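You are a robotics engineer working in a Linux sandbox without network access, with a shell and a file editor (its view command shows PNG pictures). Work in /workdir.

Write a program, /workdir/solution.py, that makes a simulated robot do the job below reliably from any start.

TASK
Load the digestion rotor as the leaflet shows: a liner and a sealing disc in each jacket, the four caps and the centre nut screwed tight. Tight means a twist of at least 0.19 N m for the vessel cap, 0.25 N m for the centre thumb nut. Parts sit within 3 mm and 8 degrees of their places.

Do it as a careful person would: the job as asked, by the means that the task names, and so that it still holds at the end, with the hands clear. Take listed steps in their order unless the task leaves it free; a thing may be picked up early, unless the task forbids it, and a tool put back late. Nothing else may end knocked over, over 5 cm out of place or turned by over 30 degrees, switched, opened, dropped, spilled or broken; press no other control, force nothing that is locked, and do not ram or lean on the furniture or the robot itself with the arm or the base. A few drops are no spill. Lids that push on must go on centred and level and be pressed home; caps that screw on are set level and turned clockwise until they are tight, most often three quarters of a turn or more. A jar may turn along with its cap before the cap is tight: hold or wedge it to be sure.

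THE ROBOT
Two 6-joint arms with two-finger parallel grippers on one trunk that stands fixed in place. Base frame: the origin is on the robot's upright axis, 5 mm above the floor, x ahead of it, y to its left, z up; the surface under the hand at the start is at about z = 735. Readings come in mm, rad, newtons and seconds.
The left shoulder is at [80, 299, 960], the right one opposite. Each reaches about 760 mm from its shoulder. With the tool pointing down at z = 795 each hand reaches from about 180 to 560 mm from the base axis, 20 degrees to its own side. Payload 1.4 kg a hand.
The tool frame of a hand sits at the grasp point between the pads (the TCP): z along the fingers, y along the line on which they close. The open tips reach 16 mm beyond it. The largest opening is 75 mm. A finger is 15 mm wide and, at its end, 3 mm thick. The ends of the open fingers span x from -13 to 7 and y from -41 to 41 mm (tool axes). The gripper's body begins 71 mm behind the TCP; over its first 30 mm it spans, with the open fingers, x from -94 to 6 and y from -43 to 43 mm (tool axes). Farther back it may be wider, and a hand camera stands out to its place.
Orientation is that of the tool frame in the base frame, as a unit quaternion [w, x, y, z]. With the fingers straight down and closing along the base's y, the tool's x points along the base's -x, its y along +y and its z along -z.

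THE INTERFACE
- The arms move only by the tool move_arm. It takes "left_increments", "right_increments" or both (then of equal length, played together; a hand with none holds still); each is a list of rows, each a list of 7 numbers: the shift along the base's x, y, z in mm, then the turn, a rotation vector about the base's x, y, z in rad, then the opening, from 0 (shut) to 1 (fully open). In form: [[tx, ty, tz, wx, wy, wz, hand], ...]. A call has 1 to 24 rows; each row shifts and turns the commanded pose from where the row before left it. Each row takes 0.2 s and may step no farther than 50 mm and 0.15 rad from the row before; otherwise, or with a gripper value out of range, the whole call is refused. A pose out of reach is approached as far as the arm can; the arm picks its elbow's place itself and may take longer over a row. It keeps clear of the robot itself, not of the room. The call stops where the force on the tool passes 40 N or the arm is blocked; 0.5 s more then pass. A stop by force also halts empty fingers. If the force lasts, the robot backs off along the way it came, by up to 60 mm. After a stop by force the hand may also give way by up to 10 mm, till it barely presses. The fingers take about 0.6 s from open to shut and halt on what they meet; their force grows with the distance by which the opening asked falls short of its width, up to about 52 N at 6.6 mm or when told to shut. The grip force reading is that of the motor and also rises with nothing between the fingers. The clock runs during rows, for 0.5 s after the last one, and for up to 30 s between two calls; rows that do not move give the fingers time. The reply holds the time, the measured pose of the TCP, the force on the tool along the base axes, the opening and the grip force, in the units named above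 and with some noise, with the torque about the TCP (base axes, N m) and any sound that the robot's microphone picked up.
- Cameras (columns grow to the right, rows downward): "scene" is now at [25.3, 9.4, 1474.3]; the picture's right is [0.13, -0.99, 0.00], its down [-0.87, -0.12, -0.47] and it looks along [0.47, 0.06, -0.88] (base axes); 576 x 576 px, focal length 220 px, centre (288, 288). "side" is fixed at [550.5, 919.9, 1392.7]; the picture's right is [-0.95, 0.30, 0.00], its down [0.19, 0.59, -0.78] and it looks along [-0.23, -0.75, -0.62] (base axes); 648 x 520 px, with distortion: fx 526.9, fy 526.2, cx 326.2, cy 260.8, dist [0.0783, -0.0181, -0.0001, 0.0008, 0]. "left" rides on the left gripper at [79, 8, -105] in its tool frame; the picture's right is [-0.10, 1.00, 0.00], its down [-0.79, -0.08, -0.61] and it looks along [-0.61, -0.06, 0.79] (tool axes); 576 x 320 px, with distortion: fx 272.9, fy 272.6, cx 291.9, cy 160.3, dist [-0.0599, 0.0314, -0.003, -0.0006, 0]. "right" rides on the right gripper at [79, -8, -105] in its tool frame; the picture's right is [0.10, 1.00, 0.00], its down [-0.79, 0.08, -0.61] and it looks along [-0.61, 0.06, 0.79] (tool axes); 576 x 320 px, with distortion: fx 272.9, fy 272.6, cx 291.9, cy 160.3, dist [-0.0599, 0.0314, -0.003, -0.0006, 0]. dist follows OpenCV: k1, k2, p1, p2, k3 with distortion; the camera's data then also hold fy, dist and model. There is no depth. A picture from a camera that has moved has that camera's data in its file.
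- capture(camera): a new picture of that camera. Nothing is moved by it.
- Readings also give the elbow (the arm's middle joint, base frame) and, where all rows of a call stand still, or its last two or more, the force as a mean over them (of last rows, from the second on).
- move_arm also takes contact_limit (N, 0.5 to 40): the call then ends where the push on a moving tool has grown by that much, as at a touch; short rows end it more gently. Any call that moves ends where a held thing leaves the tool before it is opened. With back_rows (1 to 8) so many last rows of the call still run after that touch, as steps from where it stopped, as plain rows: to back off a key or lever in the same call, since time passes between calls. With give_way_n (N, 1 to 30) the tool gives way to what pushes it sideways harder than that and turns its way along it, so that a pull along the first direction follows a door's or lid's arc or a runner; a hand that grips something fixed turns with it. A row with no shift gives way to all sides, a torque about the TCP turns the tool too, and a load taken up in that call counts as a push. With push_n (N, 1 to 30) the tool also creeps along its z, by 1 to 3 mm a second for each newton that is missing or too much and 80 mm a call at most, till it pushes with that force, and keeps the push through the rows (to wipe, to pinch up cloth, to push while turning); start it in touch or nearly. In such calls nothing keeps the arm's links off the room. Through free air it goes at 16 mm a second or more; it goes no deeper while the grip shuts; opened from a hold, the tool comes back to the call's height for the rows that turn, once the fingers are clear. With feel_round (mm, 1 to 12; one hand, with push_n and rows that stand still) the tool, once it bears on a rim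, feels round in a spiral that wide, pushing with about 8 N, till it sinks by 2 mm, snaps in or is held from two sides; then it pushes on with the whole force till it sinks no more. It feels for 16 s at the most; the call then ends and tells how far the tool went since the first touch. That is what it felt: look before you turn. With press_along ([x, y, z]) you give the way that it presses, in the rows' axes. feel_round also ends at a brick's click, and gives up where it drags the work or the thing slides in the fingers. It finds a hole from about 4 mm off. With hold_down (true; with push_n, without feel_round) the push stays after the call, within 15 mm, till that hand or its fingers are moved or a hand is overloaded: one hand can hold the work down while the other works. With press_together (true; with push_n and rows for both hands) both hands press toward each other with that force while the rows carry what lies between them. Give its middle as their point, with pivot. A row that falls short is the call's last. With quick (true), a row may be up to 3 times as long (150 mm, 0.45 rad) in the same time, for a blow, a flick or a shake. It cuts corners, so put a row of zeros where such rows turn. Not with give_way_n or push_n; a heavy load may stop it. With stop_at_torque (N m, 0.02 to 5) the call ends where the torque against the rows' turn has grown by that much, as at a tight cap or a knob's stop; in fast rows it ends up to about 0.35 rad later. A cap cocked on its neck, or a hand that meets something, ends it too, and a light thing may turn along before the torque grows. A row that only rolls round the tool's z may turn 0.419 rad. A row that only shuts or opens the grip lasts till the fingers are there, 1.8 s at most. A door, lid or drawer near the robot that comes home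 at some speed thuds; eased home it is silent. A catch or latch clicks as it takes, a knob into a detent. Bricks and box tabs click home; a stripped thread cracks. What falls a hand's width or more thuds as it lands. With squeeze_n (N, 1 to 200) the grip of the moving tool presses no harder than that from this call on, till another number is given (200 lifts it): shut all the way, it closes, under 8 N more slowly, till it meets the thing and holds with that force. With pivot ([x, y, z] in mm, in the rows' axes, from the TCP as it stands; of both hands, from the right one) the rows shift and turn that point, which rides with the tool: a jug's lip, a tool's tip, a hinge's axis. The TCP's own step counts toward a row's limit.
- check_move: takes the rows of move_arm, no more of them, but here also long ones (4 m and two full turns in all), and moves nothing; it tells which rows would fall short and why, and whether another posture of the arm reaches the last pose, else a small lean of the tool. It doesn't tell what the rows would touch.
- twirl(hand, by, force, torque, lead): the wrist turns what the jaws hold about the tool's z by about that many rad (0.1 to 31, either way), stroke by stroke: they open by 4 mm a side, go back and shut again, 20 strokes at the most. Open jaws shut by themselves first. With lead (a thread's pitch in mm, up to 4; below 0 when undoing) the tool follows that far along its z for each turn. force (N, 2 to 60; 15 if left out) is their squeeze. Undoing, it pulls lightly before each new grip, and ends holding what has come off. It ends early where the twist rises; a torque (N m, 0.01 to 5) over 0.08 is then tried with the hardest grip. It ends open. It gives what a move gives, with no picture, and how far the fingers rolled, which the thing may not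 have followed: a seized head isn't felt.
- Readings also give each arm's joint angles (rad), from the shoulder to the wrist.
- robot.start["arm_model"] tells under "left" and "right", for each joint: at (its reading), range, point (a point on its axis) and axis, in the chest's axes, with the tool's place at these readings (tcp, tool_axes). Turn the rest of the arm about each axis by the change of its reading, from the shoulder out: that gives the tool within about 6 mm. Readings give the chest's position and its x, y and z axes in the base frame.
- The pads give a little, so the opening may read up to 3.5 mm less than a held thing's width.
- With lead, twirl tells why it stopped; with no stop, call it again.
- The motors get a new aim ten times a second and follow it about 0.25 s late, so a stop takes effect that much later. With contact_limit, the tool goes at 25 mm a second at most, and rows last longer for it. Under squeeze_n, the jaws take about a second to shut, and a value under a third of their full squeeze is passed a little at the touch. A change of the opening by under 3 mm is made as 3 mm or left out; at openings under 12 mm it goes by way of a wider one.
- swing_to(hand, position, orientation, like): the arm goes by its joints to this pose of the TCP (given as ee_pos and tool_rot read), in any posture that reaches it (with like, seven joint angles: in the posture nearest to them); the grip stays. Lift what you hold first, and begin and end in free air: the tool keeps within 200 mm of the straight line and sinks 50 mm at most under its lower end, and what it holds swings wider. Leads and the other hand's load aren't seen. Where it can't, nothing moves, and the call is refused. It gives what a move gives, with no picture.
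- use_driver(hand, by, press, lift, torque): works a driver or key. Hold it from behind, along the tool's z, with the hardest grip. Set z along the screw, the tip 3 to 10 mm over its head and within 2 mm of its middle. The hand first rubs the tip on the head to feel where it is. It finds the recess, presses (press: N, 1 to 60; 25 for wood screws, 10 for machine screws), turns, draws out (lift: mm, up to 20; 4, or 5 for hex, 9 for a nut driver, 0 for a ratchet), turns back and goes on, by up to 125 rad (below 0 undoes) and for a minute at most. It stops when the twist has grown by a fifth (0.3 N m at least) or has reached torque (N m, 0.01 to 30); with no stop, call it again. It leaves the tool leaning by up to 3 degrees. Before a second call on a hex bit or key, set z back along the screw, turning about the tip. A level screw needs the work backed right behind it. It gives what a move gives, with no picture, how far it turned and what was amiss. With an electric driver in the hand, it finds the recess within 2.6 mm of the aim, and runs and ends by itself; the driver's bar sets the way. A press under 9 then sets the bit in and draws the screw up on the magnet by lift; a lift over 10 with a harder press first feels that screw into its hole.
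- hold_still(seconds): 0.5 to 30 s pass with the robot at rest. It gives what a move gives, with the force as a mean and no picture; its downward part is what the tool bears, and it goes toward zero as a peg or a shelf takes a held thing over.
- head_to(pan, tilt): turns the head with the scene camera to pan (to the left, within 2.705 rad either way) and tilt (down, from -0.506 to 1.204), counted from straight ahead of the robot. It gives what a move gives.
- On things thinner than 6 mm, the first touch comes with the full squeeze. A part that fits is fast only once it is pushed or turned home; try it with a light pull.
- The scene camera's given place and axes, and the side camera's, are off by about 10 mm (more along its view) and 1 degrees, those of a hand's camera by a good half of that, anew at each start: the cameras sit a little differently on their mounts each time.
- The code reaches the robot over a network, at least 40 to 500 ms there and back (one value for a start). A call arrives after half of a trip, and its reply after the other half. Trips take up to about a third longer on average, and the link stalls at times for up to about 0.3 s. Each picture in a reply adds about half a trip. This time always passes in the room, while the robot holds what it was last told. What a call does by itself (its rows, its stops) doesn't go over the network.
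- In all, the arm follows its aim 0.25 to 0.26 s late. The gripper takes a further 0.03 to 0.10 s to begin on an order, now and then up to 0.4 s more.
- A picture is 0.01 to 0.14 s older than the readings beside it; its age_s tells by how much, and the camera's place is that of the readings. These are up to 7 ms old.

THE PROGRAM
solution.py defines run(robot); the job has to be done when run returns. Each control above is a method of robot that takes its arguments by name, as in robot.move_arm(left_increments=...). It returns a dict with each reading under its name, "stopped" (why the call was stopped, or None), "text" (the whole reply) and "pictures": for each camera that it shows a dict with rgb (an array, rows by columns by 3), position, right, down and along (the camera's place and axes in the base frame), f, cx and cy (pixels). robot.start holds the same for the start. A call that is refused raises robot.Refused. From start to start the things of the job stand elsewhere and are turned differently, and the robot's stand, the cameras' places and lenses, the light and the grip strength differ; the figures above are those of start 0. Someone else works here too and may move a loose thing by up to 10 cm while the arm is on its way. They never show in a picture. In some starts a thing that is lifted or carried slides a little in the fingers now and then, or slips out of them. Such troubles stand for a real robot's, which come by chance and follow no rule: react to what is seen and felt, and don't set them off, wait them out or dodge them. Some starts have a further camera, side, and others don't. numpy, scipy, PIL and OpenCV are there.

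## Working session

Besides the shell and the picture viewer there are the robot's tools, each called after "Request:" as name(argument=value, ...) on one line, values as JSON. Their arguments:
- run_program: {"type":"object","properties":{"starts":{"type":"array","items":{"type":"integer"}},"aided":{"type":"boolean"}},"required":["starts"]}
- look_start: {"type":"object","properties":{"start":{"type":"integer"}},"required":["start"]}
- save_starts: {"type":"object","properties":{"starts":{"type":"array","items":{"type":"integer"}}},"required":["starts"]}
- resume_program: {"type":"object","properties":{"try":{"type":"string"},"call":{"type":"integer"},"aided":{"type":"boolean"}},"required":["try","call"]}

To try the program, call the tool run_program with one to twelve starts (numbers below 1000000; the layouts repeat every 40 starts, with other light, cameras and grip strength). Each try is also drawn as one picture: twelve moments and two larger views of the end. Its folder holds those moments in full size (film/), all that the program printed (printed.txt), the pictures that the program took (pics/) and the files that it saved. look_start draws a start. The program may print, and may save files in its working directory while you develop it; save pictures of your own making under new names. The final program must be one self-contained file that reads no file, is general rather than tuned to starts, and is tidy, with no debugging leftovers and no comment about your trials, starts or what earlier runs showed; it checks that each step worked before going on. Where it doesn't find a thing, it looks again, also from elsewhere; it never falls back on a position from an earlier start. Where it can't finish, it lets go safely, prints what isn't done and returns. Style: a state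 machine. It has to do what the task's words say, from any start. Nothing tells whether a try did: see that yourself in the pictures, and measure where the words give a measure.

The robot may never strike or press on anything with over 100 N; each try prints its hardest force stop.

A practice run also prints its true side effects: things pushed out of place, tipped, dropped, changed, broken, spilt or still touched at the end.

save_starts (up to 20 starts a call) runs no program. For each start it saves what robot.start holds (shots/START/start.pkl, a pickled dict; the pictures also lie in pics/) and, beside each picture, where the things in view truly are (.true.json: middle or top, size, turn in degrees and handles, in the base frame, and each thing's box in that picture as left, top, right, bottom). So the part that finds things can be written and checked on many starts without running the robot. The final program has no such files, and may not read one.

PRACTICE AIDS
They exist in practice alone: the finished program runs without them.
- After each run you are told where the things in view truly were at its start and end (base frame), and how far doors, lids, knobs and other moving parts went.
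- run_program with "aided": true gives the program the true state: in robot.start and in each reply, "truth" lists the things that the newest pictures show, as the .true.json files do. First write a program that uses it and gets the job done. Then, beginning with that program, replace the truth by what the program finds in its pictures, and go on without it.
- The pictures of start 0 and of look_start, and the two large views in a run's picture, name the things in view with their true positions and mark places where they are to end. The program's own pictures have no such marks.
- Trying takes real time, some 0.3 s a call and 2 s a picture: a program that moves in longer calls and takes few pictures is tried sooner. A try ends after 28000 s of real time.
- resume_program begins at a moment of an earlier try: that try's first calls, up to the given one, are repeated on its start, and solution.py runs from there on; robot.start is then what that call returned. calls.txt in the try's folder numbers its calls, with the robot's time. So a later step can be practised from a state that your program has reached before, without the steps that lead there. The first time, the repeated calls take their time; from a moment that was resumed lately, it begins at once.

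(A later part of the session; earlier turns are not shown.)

```bash
cd /workdir; cat src/50_world.py
```

```text
# ---------------------------------------------------------------- finding and tracking things

def read_angles(side, reply):
    """Joint readings, sharpened with the finer reading of the TCP's place."""
    joints, sign = reply[side + '_joint angles'], 1 if side == 'left' else -1
    q = np.array([-sign * joints[0], joints[1], joints[3], joints[4], sign * (joints[5] - PI / 2), sign * joints[6]])
    shifts = jacobian(q)[:3]
    error = reply[side + '_ee_pos'] - ARM_BASE[side] - forward(q)[0]
    return q + shifts.T @ np.linalg.solve(shifts @ shifts.T + EYE * 170.0 ** 2, error)


def workspace(step):
    """Points of the bench, in its frame, on which a part may stand."""
    spots = grid(np.arange(110, 860, step), np.arange(-860, 900, step), [0])
    return spots[np.hypot(spots[:, 0] - ARM_BASE['left'][0], abs(spots[:, 1]) - ARM_BASE['left'][1]) < 810]


def window(middle, reach, step):
    steps = np.arange(-(reach // step), reach // step + 1) * step
    return middle + grid(steps, steps, [0])


def resting_pose(kind, axis):
    """How a part rests with its axis about so: its foot as seen from the spot under its middle, and its axes."""
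    if abs(axis[2]) > 0.7:
        return (np.zeros(3), EYE) if axis[2] > 0 else (up(kind.height), rx(PI))
    R = rz(bearing(axis))
    return R @ [-kind.height / 2, 0, (kind.radius + kind.body.radius) / 2], R @ ry(PI / 2)


def trial_poses(kind, stance):
    """The poses to try for a part that stands upright, has fallen over, or is propped up by something else."""
    if stance != PROPPED:
        return [resting_pose(kind, axis) for axis in [up(1)] + [up(-1), *circle(1, 0, 24)] * (stance == FALLEN)]
    leans, heights = (np.arange(1, 4) * 0.35, (5, 120)) if kind is SHIELD else (np.arange(1, 8) * PI / 8, (10,))
    axes = [up(1), *np.vstack([circle(math.sin(angle), math.cos(angle), 12) for angle in leans])]
    return [(up(height + half_height(kind, axis)) - axis * kind.height / 2, swing(up(1), axis))
            for height in heights for axis in axes]


def half_height(kind, axis):
    return abs(axis[2]) * kind.height / 2 + norm(axis[:2]) * kind.radius


STANDING, FALLEN, PROPPED = range(3)
Fit = namedtuple('Fit', 'support count means cov')


class World:
    """Where everything is, as far as the pictures have shown."""
    SOCKET_RIMS = np.vstack([np.vstack([circle(20.6, 32, 6), circle(23.8, 32, 6) @ rz(PI / 6)]) + socket
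                             for socket in SOCKETS])

    def __init__(self, start):
        self.belief = belief = Belief()
        self.bench = Frame(belief, None, up(738), EYE, [0, 0, 10, 0, 0, 0])
        self.head = Frame(belief, None, np.zeros(3), EYE, np.zeros(6))
        self.tools = {side: Tool(belief, side, read_angles(side, start)) for side in SIDES}
        self.cameras = {'scene': Frame(belief, self.head, np.zeros(3), EYE, [10, 10, 16, .02, .02, .02])}
        for side, tool in self.tools.items():
            (p, R), (eye, axes) = forward(tool.q), picture_pose(start['pictures'][side])
            self.cameras[side] = Frame(belief, tool, (eye - ARM_BASE[side] - p) @ R, R.T @ axes, [7, 6, 8, .012, .012, .012])
        self.rotor = Thing(belief, ROTOR)
        self.parts = []
        self.mounts_known = set()
        self.clutter = None
        self.bench_edges = None
        self.spots = workspace(2.7)     # where a part may be
        self.stances = (STANDING, FALLEN)
        self.dismissed = []             # kinds and places of finds that a closer look did not bear out

    def located(self):
        return [thing for thing in [self.rotor] + self.parts if thing.parent]

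    def loose(self, kind):
        return [part for part in self.parts if part.parent is self.bench and part.kind is kind]

    def missing(self):
        """The kinds of which not all parts are located."""
        return [kind for kind in (SHIELD, JACKET, CAP, DISC, LINER, NUT)
                if sum(part.kind is kind for part in self.located()) < kind.count]

    def spare(self, kind):
        """A part of this kind that is not located."""
        for part in self.parts:
            if part.kind is kind and not part.parent:
                return part
        self.parts.append(Thing(self.belief, kind))
        return self.parts[-1]

    def view(self, name, picture):
        if name == 'scene':
            self.head.p, self.head.R = picture_pose(picture)
        return View(picture, self.cameras[name], list(self.tools.values()), self.bench.p[2])

    def observe(self, name, picture):
        """Confirm and sharpen the places of the things in a picture, and forget those that are gone."""
        view, rotor, tool = self.view(name, picture), self.rotor, self.tools.get(name)
        if tool and tool.gap > 30 and all(part.parent is not tool for part in self.parts):
            self.fit_fingers(view)
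        if rotor.parent is None or self.in_view(view, rotor) and self.confirm(view, rotor) is False:
            self.find_rotor(view)
        if tool and rotor.seen_in is view and not rotor.flats_known and all(part.parent is not rotor for part in self.parts):
            self.find_socket_flats(view)
        for part in sorted(self.parts, key=lambda part: norm(part.centre() - view.eye)):
            if part.parent in (self.bench, rotor, view.camera.parent) and self.in_view(view, part):
                there = self.confirm(view, part)
                if part.parent is self.bench and (there is False and self.gone(view, part) or self.doubled(part)):
                    part.parent = None
        return view

    def find_bench(self, view):
        """Find the bench top's four edges. Where the robot hides it, it may go on a little."""
        xs, ys, middle = np.arange(60, 1100, 4), np.arange(-960, 961, 4), self.rotor.p if self.rotor.parent else [520, 0, 0]
        cells = grid(xs, ys, [0]).reshape(len(xs), len(ys), 3)
        pixels = view.project(cells + self.bench.p)
        colours = view.sample(cv2.GaussianBlur(view.rgb, (0, 0), 1.2), pixels) + 6
        light, blueness = np.log(colours[..., 1]), np.log(colours[..., 2] / colours[..., 0])
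        visible = ndimage.binary_erosion(view.sample(view.hidden, pixels, 1.0) < 0.5, iterations=4)
        plain = (abs(light - 4.75) < 0.35) & (abs(blueness - 0.2) < 0.1) & (ndimage.morphological_gradient(light, 5) < 0.13)
        plain = ndimage.binary_opening(plain, iterations=3)[visible]

        def plain_shares(angle):
            """The share of plain bench top in each strip, for strips across and along a direction."""
            strips = np.clip(np.rint((cells[visible] - middle) @ rz(angle) / 4).astype(int) + 250, 0, 500).T
            bands = abs(strips[1] - 250) < 110, abs(strips[0] - 265) < 60
            return np.array([(np.bincount(strip[band], plain[band], 501) + 2) / (np.bincount(strip[band], None, 501) + 4)
                             for strip, band in zip(strips, bands)])

        angle = max(np.arange(-25, 26) * PI / 180, key=lambda angle: np.square(np.diff(plain_shares(angle))).sum())
        bare = plain_shares(angle) < [[0.2], [0.07]]
        bare[0, 210:291], bare[1, 125:376], bare[:, [0, -1]] = False, False, True
        self.bench_edges = middle, rz(angle), -4 * bare[:, 250::-1].argmax(1) - 6, 4 * bare[:, 250:].argmax(1) + 6
        hidden = view.sample(view.hidden, view.project(self.spots + self.bench.p), 1.0) > 0.5
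        self.spots = self.spots[self.from_edge(self.spots) > np.where(hidden, -100, -10)]

    def from_edge(self, points):
        middle, axes, low, high = self.bench_edges
        local = ((points - middle) @ axes)[:, :2]
        return np.minimum(local - low, high - local).min(1)

    def plainly_shown(self, view, points):
        """Whether the view would show a part at each of these points."""
        pixels = view.project(points[:, None] + circle(15, 0, 6))
        return (view.sample(view.mask_of(self.located(), 1), pixels, 1.0) < 0.5).all(1) & self.near_enough(view, points)

    def near_enough(self, view, points):
        return (view.mm_per_pixel(points) < 1.7) | (view.camera.parent is self.head)

    def in_view(self, view, thing):
        offset = thing.centre() - view.eye
        return (view.camera.parent is self.head or norm(offset) < 480) and offset @ view.axes[:, 2] > 0.45 * norm(offset)

    def showing(self, view, part):
        """How much of a part's colour the view shows at its place, and how much of that place is visible."""
        body, (p, R) = part.kind.body, part.pose()
        points = np.vstack([circle(0.7 * body.radius, z, 8) for z in np.linspace(body.bottom, body.top, 5)]) @ R.T + p
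        nearer = [thing for thing in self.located()
                  if thing is not part and norm(thing.centre() - view.eye) < norm(part.centre() - view.eye)]
        return view.shows(body.colour, points, view.mask_of(nearer, 2))

    def gone(self, view, part):
        filled, visible = self.showing(view, part)
        return visible > 0.5 and filled < 0.2

    def dismissals(self, kind, place):
        return sum(other is kind and apart(spot, place) < 25 for other, spot in self.dismissed)

    def doubled(self, part):
        return any(other is not part and other.kind is part.kind and norm(other.centre() - part.centre()) < part.kind.radius
                   for other in self.located())

    def doubt(self, view, thing):
        """Uncertainty in mm of a thing's place across the line of sight."""
        relative, centre = thing.motions() - view.camera.motions(), thing.centre()
        shift = relative[:3] + np.cross(relative[3:].T, centre).T
        across = np.cross(shift.T, unit(centre - view.eye)).T
        return math.sqrt(np.trace(across @ self.belief.cov @ across.T))

    def fit(self, view, frame, shift=None, reaches=(6, 4, 2.5, 2)):
        """Fit a thing or the fingers to a view, beginning with a shift. Leaves the belief as it was."""
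        belief = self.belief
        prior, change, cov, outline = belief.means(), np.zeros(len(belief.cov)), belief.cov, None
        if shift is not None:
            middle, (p, R) = up((frame.kind.body.bottom + frame.kind.body.top) / 2), frame.pose()
            mark = Outline(view, frame, np.array([middle, middle]), None, None, None)
            mark.found, mark.normals, mark.trust = view.project(p + R @ middle + shift), np.eye(2), np.ones(2)
            for _ in range(2):
                change, _ = mark.correct(prior, change, math.inf)
        for count, reach in enumerate(reaches):
            if count % 2 == 0:
                outline = Outline.of_fingers(view, frame) if isinstance(frame, Tool) else \
                    Outline.of_thing(view, frame, self.located())
            if len(outline.points) < 16:
                break
            outline.search(reach)
            for tolerance in (reach, 0.55 * reach):
                change, cov = outline.correct(prior, change, tolerance)
        fitted = Fit(outline.support() if len(outline.points) >= 16 else 0.0, len(outline.points), belief.means(), cov)
        self.adopt(view, prior, belief.cov)
        return fitted

    def adopt(self, view, means, cov):
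        self.belief.cov = cov
        self.belief.set_means(means, np.zeros(len(cov)))
        view.eye, view.axes = view.camera.pose()

    def accept(self, view, thing, fitted):
        self.adopt(view, fitted.means, fitted.cov)
        thing.support, thing.seen_in = fitted.support, view
        close = view.camera.parent is not self.head and fitted.count > 30
        if thing.upright():
            thing.certain |= fitted.support > (0.68 if close else 0.9)
        else:
            thing.certain |= close and fitted.support > 0.75 and (PROPPED in self.stances or self.showing(view, thing)[1] > 0.9)

    def fit_fingers(self, view):
        """Learn how the camera sits on its hand from where it shows the fingers."""
        camera, tool = view.camera, view.camera.parent
        if tool.side not in self.mounts_known:
            outline = Outline.of_fingers(view, tool)
            placed, _, normals = Outline.trace(view, tool, outline.points, outline.tangents)
            dark = ramp(view.rgb.max(2), 105, 65)
            for step, margin in ((2.5, 7), (0.7, 3)):
                shifts = step * grid(*[np.arange(-8, 9)] * 3)
                pixels = view.project(placed - (shifts @ tool.pose()[1].T)[:, None])
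                inward = margin * normals * outline.darker[:, None]
                scores = (view.sample(dark, pixels + inward) - view.sample(dark, pixels - inward)).mean(1)
                camera.p = camera.p + shifts[np.argmax(scores - (norm(shifts) / 200) ** 2)]
                view.eye, view.axes = camera.pose()
        fitted = self.fit(view, tool, reaches=(3, 2) if tool.side in self.mounts_known else (8, 6, 4, 3, 2))
        if fitted.support > 0.6:
            self.adopt(view, fitted.means, fitted.cov)
            self.mounts_known.add(tool.side)
        view.mask_robot()

    def rotor_scores(self, view, spots, yaws):
        """How much it looks as if the rotor, with what it carries, stood on each spot at each yaw."""
        spots = (spots + self.bench.p)[:, None]
        plate, visible = view.shows(WHITE, spots + circle(82, 16, 24), view.hidden)
        plate = plate - view.shows(WHITE, spots + circle(100, 10, 24), view.hidden)[0]
        marks = [(NAVY, self.SOCKET_RIMS)]
        for kind in (JACKET, CAP):
            cores = [part.p + circle(10, z, 4) for part in self.parts if part.parent is self.rotor and part.kind is kind
                     for z in (0.4 * kind.height, 0.8 * kind.height)]
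            marks += [(kind.body.colour, np.vstack(cores))] if cores else []
        scores = [plate + np.mean([view.shows(colour, spots + points @ rz(yaw).T, view.hidden)[0]
                                   for colour, points in marks], 0) for yaw in yaws]
        return np.array(scores).T / 2 * ramp(visible, 0.1, 0.4)[:, None]

    def best_rotor_pose(self, view, spots, yaws):
        scores = self.rotor_scores(view, spots, yaws)
        spot, yaw = np.unravel_index(scores.argmax(), scores.shape)
        return scores.max(), spots[spot], yaws[yaw]

    def rough_shift(self, view, thing, outline):
        """Where a thing seems to be if its place is too unsure for its edges to be found at once."""
        doubt, scale = self.doubt(view, thing), view.mm_per_pixel(thing.centre())
        if thing.parent is not self.bench or doubt < 1.5 * scale:
            return None
        step = max(1.5 * scale, doubt / 7)
        shifts = window(np.zeros(3), min(3.5 * doubt + 4, 80), step)
        if thing is self.rotor and doubt > 5:
            scores = self.rotor_scores(view, thing.p + shifts, [bearing(thing.R[:, 0])])[:, 0]
        else:
            scores = outline.scan(shifts, step / scale)
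        return shifts[np.argmax(scores - 0.01 * (norm(shifts) / doubt) ** 2)]

    def confirm(self, view, thing):
        """Look for a thing at or near its place. True if it is there, False if not, None if the place is hidden."""
        outline = Outline.of_thing(view, thing, self.located())
        if len(outline.points) < 20:
            return None
        if thing.parent is view.camera.parent:
            drift, pivot = np.array([.5, .06, .5, .003, .012, .003]), GRIP_POINT
        else:
            drift, pivot = np.array([.3, .3, 0, 0, 0, .004]) * (thing.parent is self.bench), None
        cov, fits = self.belief.cov, []
        for scale in (1, 20):
            self.belief.cov = cov.copy()
            thing.loosen(scale * drift, pivot)
            fits.append(self.fit(view, thing, self.rough_shift(view, thing, outline),
                                 (6, 4, 2.5, 2) if scale == 1 else (12, 9, 6, 4, 2.5, 2)))
            if fits[0].support > 0.75 or not drift.any():
                break
        self.belief.cov = cov
        best = fits[-1] if fits[-1].support > max(0.6, fits[0].support + 0.12) else fits[0]
        if best.support > 0.5:
            self.accept(view, thing, best)
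        return best.support > 0.5

    def try_poses(self, view, thing, parent, poses, sigma, needed, pivot=None):
        """Fit a thing from several poses, the likeliest first, and keep the best if it has the needed support."""
        belief = self.belief
        former, means, cov, fits = thing.parent, belief.means(), belief.cov, []
        for p, R in poses:
            belief.cov = cov.copy()
            thing.put(parent, p, R, sigma, pivot)
            fits.append(self.fit(view, thing, reaches=(9, 6, 4, 3, 2.5, 2)[2 * (view.camera.parent is self.head):]))
        merits = np.array([fitted.support * min(1, fitted.count / 22) for fitted in fits])
        best = np.argmax(merits - 0.008 * np.arange(len(fits)))
        if merits[best] < needed:
            thing.parent = former
            self.adopt(view, means, cov)
            return False
        self.accept(view, thing, fits[best])
        return True

    def find_rotor(self, view):
        rotor = self.rotor
        yaw = bearing(rotor.R[:, 0]) if rotor.parent else 0.0
        spots = window(rotor.p, 150, 7) if rotor.parent else workspace(8)
        spots = spots[np.argsort(-self.rotor_scores(view, spots, [yaw])[:, 0])[:40]]
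        _, spot, yaw = self.best_rotor_pose(view, spots, yaw + np.arange(-18, 18) * PI / 36)
        score, spot, yaw = self.best_rotor_pose(view, window(spot, 8, 2), yaw + np.arange(-3, 4) * PI / 120)
        if rotor.parent:
            turned = wrap(yaw - bearing(rotor.R[:, 0]), PI / 2)
            nearest = bearing(rotor.R[:, 0]) + turned
            trials = [([nearest], 0.58), ([nearest - PI / 2 * np.sign(turned)], 0.75)]
        else:
            trials = [([yaw, yaw + PI / 2], 0.5)]
        for yaws, needed in trials if score > 0.25 else []:
            if self.try_poses(view, rotor, self.bench, [(spot, rz(yaw)) for yaw in yaws], [30, 30, 0, 0, 0, .2], needed):
                break

    def find_socket_flats(self, view):
        """The sockets' places repeat with each quarter turn of the rotor, their flats do not."""
        rotor, scores = self.rotor, []
        for _ in range(2):
            rotor.R = rotor.R @ rz(PI / 2)
            outline = Outline.of_thing(view, rotor, self.located())
            rims = (outline.colours == NAVY).any(1)
            outline.search(3)
            scores.append(np.sum((outline.trust * np.exp(-0.5 * (outline.misses() / 0.7) ** 2))[rims]) / (rims.sum() + 30))
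        if scores[0] > scores[1]:
            rotor.R = rotor.R @ rz(PI / 2)
        rotor.flats_known = abs(scores[0] - scores[1]) > 0.12

    def find_missing(self, view):
        for stance in self.stances if view else ():
            for kind in self.missing():
                while kind in self.missing() and self.find_part(view, kind, PROPPED if stance and kind is SHIELD else stance):
                    pass

    def find_part(self, view, kind, stance):
        """Search the view for one more part of a kind."""
        body, from_head, propped = kind.body, view.camera.parent is self.head, stance == PROPPED
        alike = (BLUE, NAVY) if body.colour == BLUE else (body.colour,)
        mask = view.mask_of([other for other in self.located()
                             if not propped or any(solid.colour in alike for solid in other.kind.solids)], 1)
        level = (body.bottom + body.top) / 2 if stance == STANDING else 15
        middles = self.spots + self.bench.p + up(level)
        near = self.near_enough(view, middles)
        spots = self.spots[near][view.shows(body.colour, middles[near, None] + circle(body.radius / 2, 0, 3), mask)[0] > 0.3]
        taken = [(other.centre(), other.kind.radius + kind.radius - 8) for other in self.located()
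                 if other.parent is self.bench and not propped]
        taken += [(place, 20) for _, place in self.dismissed if self.dismissals(kind, place) >= (1 if from_head else 3)]
        for place, radius in taken:
            spots = spots[norm(spots[:, :2] - place[:2]) > radius]
        spots, poses = spots[::len(spots) // 6000 + 1], trial_poses(kind, stance)
        sights = spots + self.bench.p + up(level) - view.eye
        slants = propped * sights / sights[:, 2:] * [1, 1, 0]
        feet = [spots + foot + slants * (foot[2] + R[2, 2] * kind.height / 2 - level) for foot, R in poses]
        scores = np.array([view.match(kind, self.bench.p + places, R[:, 2], mask) for places, (_, R) in zip(feet, poses)]).T
        sigma = [20, 20, 20, .3, .3, .3] if propped else [20, 20, .2, .003, .003, .3]
        for _ in range(8):
            if not scores.size or scores.max() < 0.25:
                break
            here = np.flatnonzero(norm(spots - spots[scores.max(1).argmax()]) < kind.radius + 15)
            local = scores[here]
            ranked = [0] + [k for k in np.argsort(-local.max(0))[:5 + 5 * propped] if k and local[:, k].max() > local.max() - 0.15]
            guesses = [(feet[k][here[local[:, k].argmax()]], poses[k][1]) for k in ranked]
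            part = self.spare(kind)
            part.flats_known = part.certain = False
            needed = 0.68 + 0.08 * propped + 0.3 * max(0.0, 0.6 - local.max())
            if self.try_poses(view, part, self.bench, guesses, sigma, needed) and not self.doubled(part):
                return True
            scores[here], part.parent = 0, None
        return False

    def find_ends(self, view, part):
        """Turn a loose part end for end if a close view bears out more of its outline so. True if it is turned."""
        belief, fits = self.belief, []
        cov = belief.cov
        for _ in range(2):
            part.p, part.R, belief.cov = part.p + part.R[:, 2] * part.kind.height, part.R @ rx(PI), cov.copy()
            part.loosen([3, 3, 0, 0, 0, .05], part.centre() - self.bench.p)
            fits.append(self.fit(view, part))
        belief.cov = cov
        turned, kept = (fitted.count * (fitted.support - 0.5) for fitted in fits)
        if turned > kept + 2:
            self.accept(view, part, fits[0])
        return turned > kept + 2

    def find_held(self, view, part):
        """Find a part in the fingers, where it may have slid or swung. False if it is not seen where it should be."""
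        if part.seen_in is view or len(Outline.of_thing(view, part, self.located()).points) < 22:
            return True
        down = -part.parent.pose()[1][2]
        poses = [(GRIP_POINT + ry(angle) @ (part.p - GRIP_POINT) + slide * down, ry(angle) @ part.R)
                 for angle in sorted(np.arange(-4, 5) * 0.2, key=abs) for slide in (0, 8)]
        return self.try_poses(view, part, part.parent, poses, [6, .4, 6, .02, .15, .02], 0.6, GRIP_POINT)

    def find_seated(self, view, part, base, foot, R):
        """Find a part in its seat or caught above it."""
        heights = np.arange(0, part.kind.entry - part.kind.seat + 8, 5)
        return self.try_poses(view, part, base, [(foot + up(height), R) for height in heights], [.7, .7, 4, .06, .06, .05], 0.55)

    def find_flats(self, view, jacket):
        """Find how a jacket's six-sided foot is turned about its axis, if the view shows its lower edge."""
        R, scores, angles = jacket.R, [], np.arange(30) * PI / 90
        for angle in angles:
            jacket.R = R @ rz(angle)
            outline = Outline.of_thing(view, jacket, self.located())
            if np.sum(outline.points[:, 2] < 1) < 8:
                break
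            outline.search(2)
            scores.append(np.mean((outline.trust * np.exp(-0.5 * (outline.misses() / 0.7) ** 2))[outline.points[:, 2] < 19]))
        jacket.R = R
        if len(scores) == len(angles) and max(scores) > 0.3:
            jacket.R = R @ rz(angles[np.argmax(ndimage.gaussian_filter1d(scores, 1.5, mode='wrap'))])
            jacket.flats_known = True
```

```bash
cd /workdir; cat src/60_plan.py; cat src/70_arm.py
```

```text
# ---------------------------------------------------------------- keeping clear

class Clutter:
    """Whatever else stands on the bench, as far as a view from the head shows it."""
    STEP, CORNER, SHAPE = 8.0, np.array([60.0, -960.0, 0.0]), (120, 240, 44)

    def __init__(self, world, view):
        self.bench = world.bench
        smooth = cv2.GaussianBlur(view.rgb, (0, 0), 1.0) + 6
        light, warmth = smooth[..., 1], np.log(smooth[..., 0] / smooth[..., 2])
        known = view.mask_of(world.located(), 10)
        other = ((light < 78) | (light > 172) | (abs(warmth + 0.19) > 0.17)) & (known < 0.5)
        floor = (light > 150) & (warmth < 0.04)
        heights = np.arange(self.SHAPE[2]) * self.STEP
        cells = self.CORNER + self.bench.p + self.STEP * grid(*map(np.arange, self.SHAPE[:2]), [0])
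        standing = np.flatnonzero(view.sample(other.astype(np.float32), view.project(cells)) > 0.5)
        pixels = view.project(cells[standing, None] + heights[:, None] * up(1))
        filled = np.where(heights < 100, view.sample(other.astype(np.float32), pixels, 1.0),
                          view.sample((other & ~floor).astype(np.float32), pixels, 1.0)) > 0.5
        solid = np.zeros((len(cells), len(heights)), bool)
        solid[standing] = (np.cumsum(~filled, 1) <= heights / 60) & filled
        solid = ndimage.binary_opening(solid.reshape(self.SHAPE), np.ones((2, 2, 1)))
        self.field = self.STEP * (ndimage.distance_transform_edt(~solid) - ndimage.distance_transform_edt(solid))

    def distances(self, points):
        cells = np.clip(np.rint((points - self.bench.p - self.CORNER) / self.STEP), 0, np.array(self.SHAPE) - 1)
        return self.field[tuple(cells.astype(int).T)]


class Obstacles:
    """The things as upright columns, with the bench, the robot's chest plate and the clutter."""

    def __init__(self, world, without=(), more=()):
        self.bench_z, self.clutter = world.bench.p[2], world.clutter
        columns = [*BODY_COLUMNS, *more]
        for thing in world.located():
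            if thing in without or isinstance(thing.parent, Tool):
                continue
            (p, R), kind = thing.pose(), thing.kind
            if kind in (ROTOR, SHIELD):
                columns += [(*(p + R @ solid.at)[:2], solid.radius, p[2] + solid.top) for solid in kind.solids]
            else:
                shares = (0.5,) if abs(R[2, 2]) > 0.98 else (0.2, 0.5, 0.8)
                columns += [(*(p + R[:, 2] * kind.height * share)[:2], kind.radius, top_of(thing)[2]) for share in shares]
        self.columns = np.array(columns, float)

    def clearance(self, points):
        """Distance from the nearest of the points to the nearest thing, up to 60 mm."""
        low, high = points.min(0), points.max(0)
        x, y, radius, top = self.columns.T
        near = (np.hypot(x - np.clip(x, low[0], high[0]), y - np.clip(y, low[1], high[1])) < radius + 60) & (top + 60 > low[2])
        if not near.any():
            return 60.0
        points = points[points[:, 2] < top[near].max() + 60]
        beside = np.hypot(points[:, :1] - x[near], points[:, 1:2] - y[near]) - radius[near]
        above = points[:, 2:] - top[near]
        return min(60.0, np.where((beside > 0) & (above > 0), np.hypot(beside, above), np.maximum(beside, above)).min())

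    def room(self, points):
        """Distances to the things, the chest plate, the bench and the clutter."""
        return np.array([self.clearance(points), (abs(points) - CHEST_PLATE[1]).max(1).min(),
                         points[:, 2].min() - self.bench_z, self.clutter.distances(points).min() if self.clutter else 60.0])


def carried_points(part):
    """Points on a held part, in the tool frame."""
    rims = [circle(solid.radius, z, 24 if solid.radius > 40 else 10) for solid in part.kind.solids
            for z in np.linspace(solid.bottom, solid.top, 2 + int((solid.top - solid.bottom) / 15))]
    rims += [circle(radius, 0, 16) for radius in np.arange(12, part.kind.radius - 15, 16)]
    return np.vstack(rims) @ part.R.T + part.p


def between(a, b, shift, turn):
    """Joint angles from a to b, without a, in steps that move the TCP no more than this."""
    poses = [forward(q) for q in np.linspace(a, b, 7)]
    pace = max(max(norm(p1 - p0) / shift, norm(rotv(R1 @ R0.T)) / turn) for (p0, R0), (p1, R1) in zip(poses, poses[1:]))
    count = max(1, math.ceil(max(6 * pace, abs(b - a).max() / (2 * turn))))
    return list(np.linspace(a, b, count + 1)[1:])


def route(tool, goal, shape, obstacles):
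    """Corners, in joint angles, of a way to the goal that keeps the hand and its load clear."""
    start, margin = tool.q, np.array([30.0, 30.0, 30.0, 20.0])

    def place(q):
        p, R = tool.pose_at(q)
        return shape @ R.T + p

    def raised(q, height):
        p, R = tool.pose_at(q)
        rise = max(0.0, obstacles.bench_z + height - p[2])
        straight = tool.solve(p + up(rise), R)
        if joint_margin(straight) > 0.05 and abs(straight - q).max() < 0.8:
            return straight
        return q - np.eye(6)[1] * rise / max(300.0, apart(p, ARM_BASE[tool.side]))

    ends = [(place(q), obstacles.room(place(q))) for q in (start, goal)]

    def shortfall(corners, enough):
        worst = 0.0
        for a, b in zip([start] + corners, corners):
            for q in between(a, b, 14, 0.12):
                points = place(q)
                needed = np.min([margin] + [room - 3 + 0.15 * norm(points[0] - end[0]) for end, room in ends], 0)
                worst = max(worst, ((needed - obstacles.room(points)) * [1, 1, 1, 0.4]).max())
                if worst >= enough:
                    return worst
        return worst

    ways = [[goal]] + [[raised(start, height), raised(goal, height), goal] for height in range(110, 400, 35)]
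    chance = np.random.default_rng(0)
    for height in np.tile([180, 240, 300], 8):
        a, b = raised(start, height), raised(goal, height)
        detour = (a + b) / 2 + [0, -0.2, 0.2, 0, 0, 0] + chance.normal(0, 0.2, 6)
        ways.append([a, np.clip(detour, JOINT_LOW + 0.1, JOINT_HIGH - 0.1), b, goal])
    best, least = None, math.inf
    for corners in ways:
        lacking = shortfall(corners, least)
        if lacking < least:
            best, least = corners, lacking
        if least < 3:
            break
    return best


# ---------------------------------------------------------------- choosing grasps

YAW_STEP = PI / 24
YAWS = np.arange(48) * YAW_STEP
TILTS = np.r_[-0.6, -0.4, -0.2, np.arange(12) * 0.1]
HOVER = 42.0
DRAG_GAP, DRAG_COST = 3.0, 25.0
SIGHT_LINE = np.linspace([79, 0, -105], [12, 0, 5], 10)

# The hand, tilt and yaw to take a part by, and its seat or else a spot on the bench.
# laying: the tool's yaw and tilt at that spot, if the part cannot be stood upright there.
# dragging: the tool's pose from the part's top, if the part is not lifted but drawn there.
# bank: how far the tool is turned about the axis of a lying part to take it.
Plan = namedtuple('Plan', 'cost part side tilt yaw seat spot laying dragging bank', defaults=(None,) * 8 + (0.0,))
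NO_PLAN = Plan(math.inf)


def cheapest(plans):
    return min(plans, key=lambda plan: plan.cost, default=NO_PLAN)


def pick_gap(kind):
    return kind.width + 20


def release_gap(kind):
    return kind.width + 10


def low_view(kind):
    """The cost of each tilt at which the hand's camera hardly sees the held part's foot and its seat."""
    return lack(0.5 if kind.height > 50 else 0.65, TILTS[:, None], 0.12)


def grip_place(part):
    """The point of a part that is to come between the fingertips."""
    (p, R), kind = part.pose(), part.kind
    return p + R[:, 2] * (kind.grip if R[2, 2] > -0.7 else max(kind.body.bottom + 2, kind.height / 2))


def lack(value, wanted, scale):
    return (np.maximum(0, wanted - value) / scale) ** 2


def posture_cost(tool, p, R, shape, obstacles, rise):
    """How awkward it is to come straight down by the rise to this pose; infinite if it cannot be done."""
    q = tool.solve(p, R)
    if joint_margin(q) < 0.03:
        return math.inf
    margin = min(joint_margin(q), joint_margin(tool.solve(p + up(rise), R)))
    if margin < 0.03:
        return math.inf
    points = shape @ R.T + p
    things, plate, bench, clutter = obstacles.room(points)
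    least = min(things, points[shape[:, 2] < -30, 2].min() - obstacles.bench_z)
    if least < 2.5 or plate < -4 or bench < -1:
        return math.inf
    blind = (obstacles.room(SIGHT_LINE @ R.T + p)[:2] < 6) @ [2, 12]
    return lack(least, 16, 5) + lack(plate, 16, 5) + min(12, lack(clutter, 16, 8)) + blind + \
        lack(margin, 0.25, 0.12) + lack(q[2], 1.0, 0.35) + 0.5 * q[4] ** 4 + 0.15 * q[5] ** 2 + 10 * tool.trouble_at(q)


def posture_costs(world, point, gap, obstacles, rise, tilts=TILTS, yaws=YAWS, bank=0.0):
    """The cost of having a point between the fingertips, by hand, tilt and yaw."""
    costs, shape = np.full((2, len(tilts), len(yaws)), math.inf), hand_points(gap)
    for s, t, y in np.ndindex(costs.shape):
        offset = point - ARM_BASE[SIDES[s]]
        if norm(offset[:2]) < 560 + 290 * math.hypot(tilts[t], bank) and abs(wrap(yaws[y] - bearing(offset))) < 2.6:
            R = tool_axes(yaws[y], tilts[t], bank)
            costs[s, t, y] = posture_cost(world.tools[SIDES[s]], point - R @ GRIP_POINT, R, shape, obstacles, rise)
    return costs


def best_pair(taking, putting, turn=None):
    """Cheapest hand, tilt and yaw to take a part by; turn is what it must be turned by, up to sixths of a turn."""
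    if turn is None:
        later = putting.min(2, keepdims=True)
    else:
        first, sixth = math.floor(turn / YAW_STEP), len(YAWS) // 6
        putting = np.maximum(putting, np.roll(putting, -1, 2))
        later = np.min([np.roll(putting, -first - sixth * k, 2) for k in range(6)], 0)
    total = taking + later + 4 * (TILTS[:, None] - 0.4) ** 2
    s, t, y = np.unravel_index(total.argmin(), total.shape)
    return total.min(), SIDES[s], TILTS[t], YAWS[y]


def free_spots(world, part, count):
    """A few places of the bench, well apart and best first, where the part may be set down."""
    spots = grid(np.arange(250, 620, 15), np.arange(-480, 481, 15), [world.bench.p[2]])
    spots = spots[world.from_edge(spots) > 55 + part.kind.radius]
    x, y, radius, _ = Obstacles(world, [part]).columns.T
    space = np.minimum((np.hypot(spots[:, :1] - x, spots[:, 1:2] - y) - radius).min(1), world.clutter.distances(spots))
    space = space - part.kind.radius
    remote = np.hypot(spots[:, 0] - 350, spots[:, 1]) + 4 * np.maximum(0, 310 - spots[:, 0])
    merit = np.where(space > 25, np.minimum(space, 70) - 0.1 * remote, -math.inf)
    chosen = []
    while len(chosen) < count and merit.max() > -math.inf:
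        chosen.append(spots[merit.argmax()])
        merit[norm(spots - chosen[-1]) < 90] = -math.inf
    return chosen


def bench_costs(world, part, point, *angles):
    return posture_costs(world, point, pick_gap(part.kind), Obstacles(world, [part]), HOVER, *angles)


def plan_relay(world, part, taking, putting):
    """How to set a part down where it can be taken again for one of its seats."""
    plans = []
    for spot in free_spots(world, part, 5):
        relay = bench_costs(world, part, spot + up(part.kind.grip))
        cost, side, tilt, yaw = best_pair(taking, relay)
        onward = min(best_pair(relay, put)[0] for put in putting)
        plans.append(Plan(cost + onward + 4, part, side, tilt, yaw, spot=spot))
    return cheapest(plans)


def plan_righting(world, part, handicap):
    """How to set a fallen part down a quarter turn nearer to upright, or else so that this can be done next."""
    kind, axis, quarter = part.kind, part.pose()[1][:, 2], 16
    tilts, yaws, inverted = np.arange(-11, 14) * PI / 2 / quarter, YAWS[::2], axis[2] < -0.7
    first_yaws = yaws if inverted else bearing(axis) + np.array([0, PI])
    banks = np.zeros(1) if inverted else np.arange(-4, 5) * 0.12
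    taking = np.array([bench_costs(world, part, grip_place(part), tilts, first_yaws, bank) + 25 * bank ** 2 for bank in banks])
    banks, taking, plans = banks[taking.argmin(0)], taking.min(0) + handicap, []
    for spot in free_spots(world, part, 5):
        flat = bench_costs(world, part, spot + up(kind.radius), tilts, yaws)
        standing = bench_costs(world, part, spot + up(kind.grip), tilts, yaws).min(2)
        standing = np.pad(standing, ((0, 0), (quarter, quarter)), constant_values=math.inf)
        raised = standing[:, 2 * quarter:], standing[:, :-2 * quarter]
        onward = [(flat + costs[..., None]).min((0, 1)) for costs in raised]
        onward = [np.minimum(onward[way], np.roll(onward[1 - way], len(yaws) // 2)) for way in (0, 1)]
        for s, t, y in np.argwhere(taking < math.inf):
            plan = Plan(taking[s, t, y], part, SIDES[s], tilts[t], first_yaws[y], None, spot, bank=banks[s, t, y])
            if not inverted:
                plans.append(plan._replace(cost=plan.cost + raised[y][s, t]))
            for end, way in [(t + quarter, 0), (t - quarter, 1)] if inverted else [(t, y)]:
                if 0 <= end < len(tilts):
                    costs = flat[s, end] + onward[way]
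                    plans.append(plan._replace(cost=plan.cost + costs.min() + 4, laying=(yaws[costs.argmin()], tilts[end])))
    return cheapest(plans)


def top_of(part):
    return part.centre() + up(half_height(part.kind, part.pose()[1][:, 2]))


def plan_dragging(world, part, handicap=0):
    """How to draw a part that the fingers cannot get round to a better spot, with the shut fingertips on its top."""
    obstacles, shape, top = Obstacles(world, [part]), hand_points(DRAG_GAP), top_of(part)
    fingers, best = shape[shape[:, 2] > -30], NO_PLAN

    def awkwardness(spot, side):
        track = np.linspace(top, spot, 4)[1:] * [1, 1, 0] + world.bench.p
        space = min(*obstacles.room(track)[[0, 1, 3]], world.from_edge(track)[-1]) - part.kind.radius
        return apart(spot, ARM_BASE[side] + [300, 0, 0]) + lack(space, 25, 3)

    for side, tool in world.tools.items():
        spots = sorted(((awkwardness(spot, side), spot) for spot in top + circle(60, 0, 16)), key=lambda pair: pair[0])[:3]
        for skew, tilt, roll in grid((-0.5, -0.2, 0, 0.2, 0.5), np.arange(-14, 28) * 0.05, np.arange(-12, 13) * 0.16):
            R = tool_axes(bearing(top - ARM_BASE[side]) + skew, tilt) @ rz(roll)
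            heights = fingers @ R[2]
            tip = fingers[heights < heights.min() + 2].mean(0)
            if tip[2] < 10 or posture_cost(tool, top - R @ tip, R, shape, obstacles, 25) >= best.cost:
                continue
            for effort, spot in spots:
                for share in (0.5, 0.25, 0):    # a part drawn by its far side does not tip over
                    offset = unit(top - spot) * share * part.kind.solids[-1].radius - R @ tip
                    first, last = (posture_cost(tool, point + offset, R, shape, obstacles, 25) for point in (top, spot))
                    cost = first + 0.3 * last + abs(tilt) + 30 * (0.5 - share) + 0.1 * (effort - spots[0][0])
                    if cost < best.cost:
                        best = Plan(cost, part, side, tilt, tool_yaw(R), spot=spot, dragging=(offset, R))
    return best._replace(cost=best.cost + DRAG_COST + handicap)


def longest_run(flags):
    """First index and length of the longest run of true flags round a circle."""
    best, length = (0, 0), 0
    for index, flag in enumerate(np.tile(flags, 2)):
        length = length + 1 if flag else 0
        if length > best[1]:
            best = (index - length + 1, length)
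    return best


def best_stroke(costs, side):
    """The hand, the tilt and the range of yaws with which to turn something about the vertical."""
    choices = []
    for limit in (7, 15, 40):
        for s, t in np.ndindex(costs.shape[:2]):
            first, count = longest_run(costs[s, t] < limit)
            if count > 2:
                cost = 60 / (count - 1) + 0.4 * np.roll(costs[s, t], -first)[:count].mean() + 0.5 * (SIDES[s] != side) + limit
                choices.append((cost, SIDES[s], TILTS[t], first * YAW_STEP, (first + count - 1) * YAW_STEP))
    if not choices:
        raise Stopped('there is no room to turn the hand')
    return min(choices)[1:]


def viewing_angles(world, sides, target, skew):
    """A hand and its joint angles to look at a point, past the fingertips, from a safe distance."""
    obstacles, sight, shape = Obstacles(world), np.array([-0.36, 0.0, 0.93]), hand_points(FULL_GAP)
    choices = grid(range(len(sides)), np.arange(-4, 5) * 0.4, np.arange(-5, 4) * 0.2 + 0.1, (270, 320, 380))
    costs = abs(choices - [0, skew, 0.3, 270]) @ [0.7, 1, 1.5, 0.006]
    for index, turn, tilt, distance in choices[np.argsort(costs)]:
        side = sides[int(index)]
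        R = tool_axes(bearing(target - ARM_BASE[side]) + turn, tilt)
        p = target - R @ (distance * sight + world.cameras[side].p)
        q, line = world.tools[side].solve(p, R), target - np.linspace(110, distance, 8)[:, None] * (R @ sight)
        if joint_margin(q) > 0.08 and world.tools[side].trouble_at(q) < 0.2 and \
                (obstacles.room(shape @ R.T + p) > [45, 45, 120, 30]).all() and (obstacles.room(line)[:2] > [0, 35]).all():
            return side, q
    return None, None


# ---------------------------------------------------------------- moving

class Stopped(Exception):
    """A move ended early."""


def friction(q):
    """How far each joint comes to rest behind its aim."""
    return ([3.5, 5.5, 4.7, 5.8, 4.6, 3.3] + abs(gravity_load(q)) * [0, .85, .6, .3, .5, 0]) * 1e-3


class Arm:
    """Moves one arm along joint angles, aiming ahead of each joint by what its friction holds back."""
    BIAS_DOUBT = np.diag(np.square([2, 2, 2, .012, .012, .012]))

    def __init__(self, robot, world, side, arms):
        self.robot, self.world, self.side, self.arms, self.tool = robot, world, side, arms, world.tools[side]
        self.given_mount = world.cameras[side].mean()
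        self.rest = np.array([0.9 if side == 'left' else -0.9, -0.1, 1.6, 1.3, 0.0, 0.0])
        self.gap = FULL_GAP
        self.restart(robot.start)

    def restart(self, reply):
        """At the start and after any stop, the robot aims both arms at about where they are."""
        self.aim = self.command = read_angles(self.side, reply)
        self.sent = forward(self.command)
        self.bias, self.bias_doubt = np.r_[up(2), 0, 0, 0], self.BIAS_DOUBT    # a shift and turn added to each pose sent

    def held(self):
        return next((part for part in self.world.parts if part.parent is self.tool), None)

    def empty(self):
        return self.tool.gap < 15

    def read(self, q):
        self.tool.move(q, np.tanh((self.command - q) / 0.002))

    def send(self, commands, gap=None, **options):
        """Aim the motors at joint angles, a row each or more where a step is long; then move the fingers."""
        pace, commands = 3 if options.get('quick') else 1, list(np.clip(commands, JOINT_LOW, JOINT_HIGH))
        steps = [(q, self.gap) for a, b in zip([self.command] + commands, commands)
                 for q in between(a, b, 40 * pace, 0.125 * pace)]
        steps += [] if gap is None else [(commands[-1], gap)]
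        for first in range(0, len(steps), 24):
            rows = []
            for self.command, self.gap in steps[first:first + 24]:
                (p0, R0), (p, R) = self.sent, forward(self.command)
                self.sent = p, R = p + self.bias[:3], R @ rotm(self.bias[3:])
                rows.append([round(float(value), 6) for value in (*(p - p0), *rotv(R @ R0.T), self.gap / FULL_GAP)])
            reply = self.robot.move_arm(**{self.side + '_increments': rows}, **options)
            stopped = reply['stopped'] or 'out of reach' in reply['text'] and 'a row fell short'
            for arm in self.arms.values() if stopped else []:
                arm.restart(reply)
            self.tool.gap = reply[self.side + '_finger_gap']
            self.read(read_angles(self.side, reply))
            twisted = reply[self.side + '_wrist_torque'][2] > options.get('stop_at_torque', math.inf) + 0.08
            slipped = self.gap == 0 and self.empty()
            if stopped or twisted or slipped:
                self.aim = self.tool.q
                self.tool.barred += [] if options or slipped else [commands[-1]]
                raise Stopped(stopped or ('the twist is high' if twisted else 'there is nothing between the fingers'))

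    def follow(self, path, free=True, **options):
        """Go through the joint angles. In free air, learn from where the tool comes to rest."""
        path = np.array(path)
        self.aim = path[-1]
        path = np.where(abs(path - self.tool.q).max(0) < 0.002, self.tool.q, path)
        commands, heading, last = [], np.zeros(6), self.tool.q
        for q in path:
            moved = abs(q - last) > 0.0015
            heading, last = np.where(moved, np.sign(q - last), heading), np.where(moved, q, last)
            commands.append(q + friction(q) * heading)
        speed = abs(np.diff([self.tool.q, *path], axis=0)[-2:]).max()
        self.send(commands, **options)
        if free:
            self.learn_bias(math.hypot(0.0025, 0.06 * speed))

    def learn_bias(self, scatter):
        """Each joint comes to rest within about the scatter; what is left over is the bias."""
        (p, R), (at, axes), joints = forward(self.aim), forward(self.tool.q), jacobian(self.tool.q)
        if norm(p - at) > 25:
            raise Stopped('the arm is held back')
        joints[3:] = axes.T @ joints[3:]
        gain = self.bias_doubt @ np.linalg.inv(self.bias_doubt + scatter ** 2 * joints @ joints.T + 0.1 * self.BIAS_DOUBT)
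        limit = np.array([4, 4, 4, .012, .012, .012])
        self.bias = np.clip(self.bias + np.clip(gain @ np.r_[p - at, rotv(axes.T @ R)], -limit, limit), -3 * limit, 3 * limit)
        self.bias_doubt = self.bias_doubt - gain @ self.bias_doubt + 0.02 * self.BIAS_DOUBT

    def travel(self, goal):
        """Go to joint angles through free air."""
        held = self.held()
        shape = hand_points(max(self.gap, self.tool.gap))[::2]
        shape = np.vstack([shape, carried_points(held)]) if held else shape
        path = [self.tool.q]
        for corner in route(self.tool, goal, shape, Obstacles(self.world)):
            path += between(path[-1], corner, 34, 0.11)
        self.follow(path[1:-1] + [(path[-2] + 3 * goal) / 4, goal])

    def reach(self, p, R):
        goal = self.tool.solve(p, R)
        if joint_margin(goal) <= 0:
            raise Stopped('the pose is out of reach')
        self.travel(goal)

    def glide(self, *legs, free=True):
        """Go along straight lines; each leg is a place, its axes and the length of a row."""
        path, (p0, R0) = [], self.tool.pose_at(self.aim)
        for p, R, step in legs:
            turn = rotv(R @ R0.T)
            count = max(1, math.ceil(max(norm(p - p0), 150 * norm(turn)) / step))
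            path += [self.tool.solve(p0 + (p - p0) * k / count, rotm(turn * k / count) @ R0) for k in range(1, count + 1)]
            p0, R0 = p, R
        path = [q for q in path if joint_margin(q) > 0]
        if path:
            self.follow(self.allow_for_play(path), free)

    def allow_for_play(self, path):
        """The readings at which the joints, coming from where they are, are truly on the path."""
        slack = self.tool.errors[2]
        ahead = np.array(path) - self.tool.q - slack * self.tool.play
        return path - slack * np.where(abs(ahead) > 0.002, np.sign(ahead), self.tool.play)

    def rise(self, height, step=12.0):
        p, R = self.tool.pose()
        self.aim = self.tool.q + self.tool.errors[2] * self.tool.play
        self.glide((p + up(min(height, 10)), R, 5), (p + up(height), R, step))

    def off_by(self, p, R, point):
        """How far a point of the tool frame is from where this pose would put it; height counts for less."""
        at, axes = self.tool.pose()
        return norm((at + axes @ point - p - R @ point) * [1, 1, 0.7])

    def settle(self, p, R, point, tolerance):
        for allowed in tolerance * np.array([1, 1, 1.4, 1.8]):
            if self.off_by(p, R, point) > allowed:
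                self.glide((p, R, 5))

    def grip(self, gap):
        """Move the fingers, with the motors aimed where the joints are."""
        self.send([self.tool.q], gap)

    def park(self):
        if abs(self.tool.q - self.rest).max() > 0.1:
            self.travel(self.rest)

    def look(self):
        picture = self.robot.capture(camera=self.side)['pictures'][self.side]
        eye, axes = picture_pose(picture)
        R = axes @ self.given_mount[1].T
        q = inverse(eye - R @ self.given_mount[0] - ARM_BASE[self.side], R)
        if q is not None and abs(q - self.tool.q).max() < 0.05:
            self.read(q)
        return self.world.observe(self.side, picture)
```

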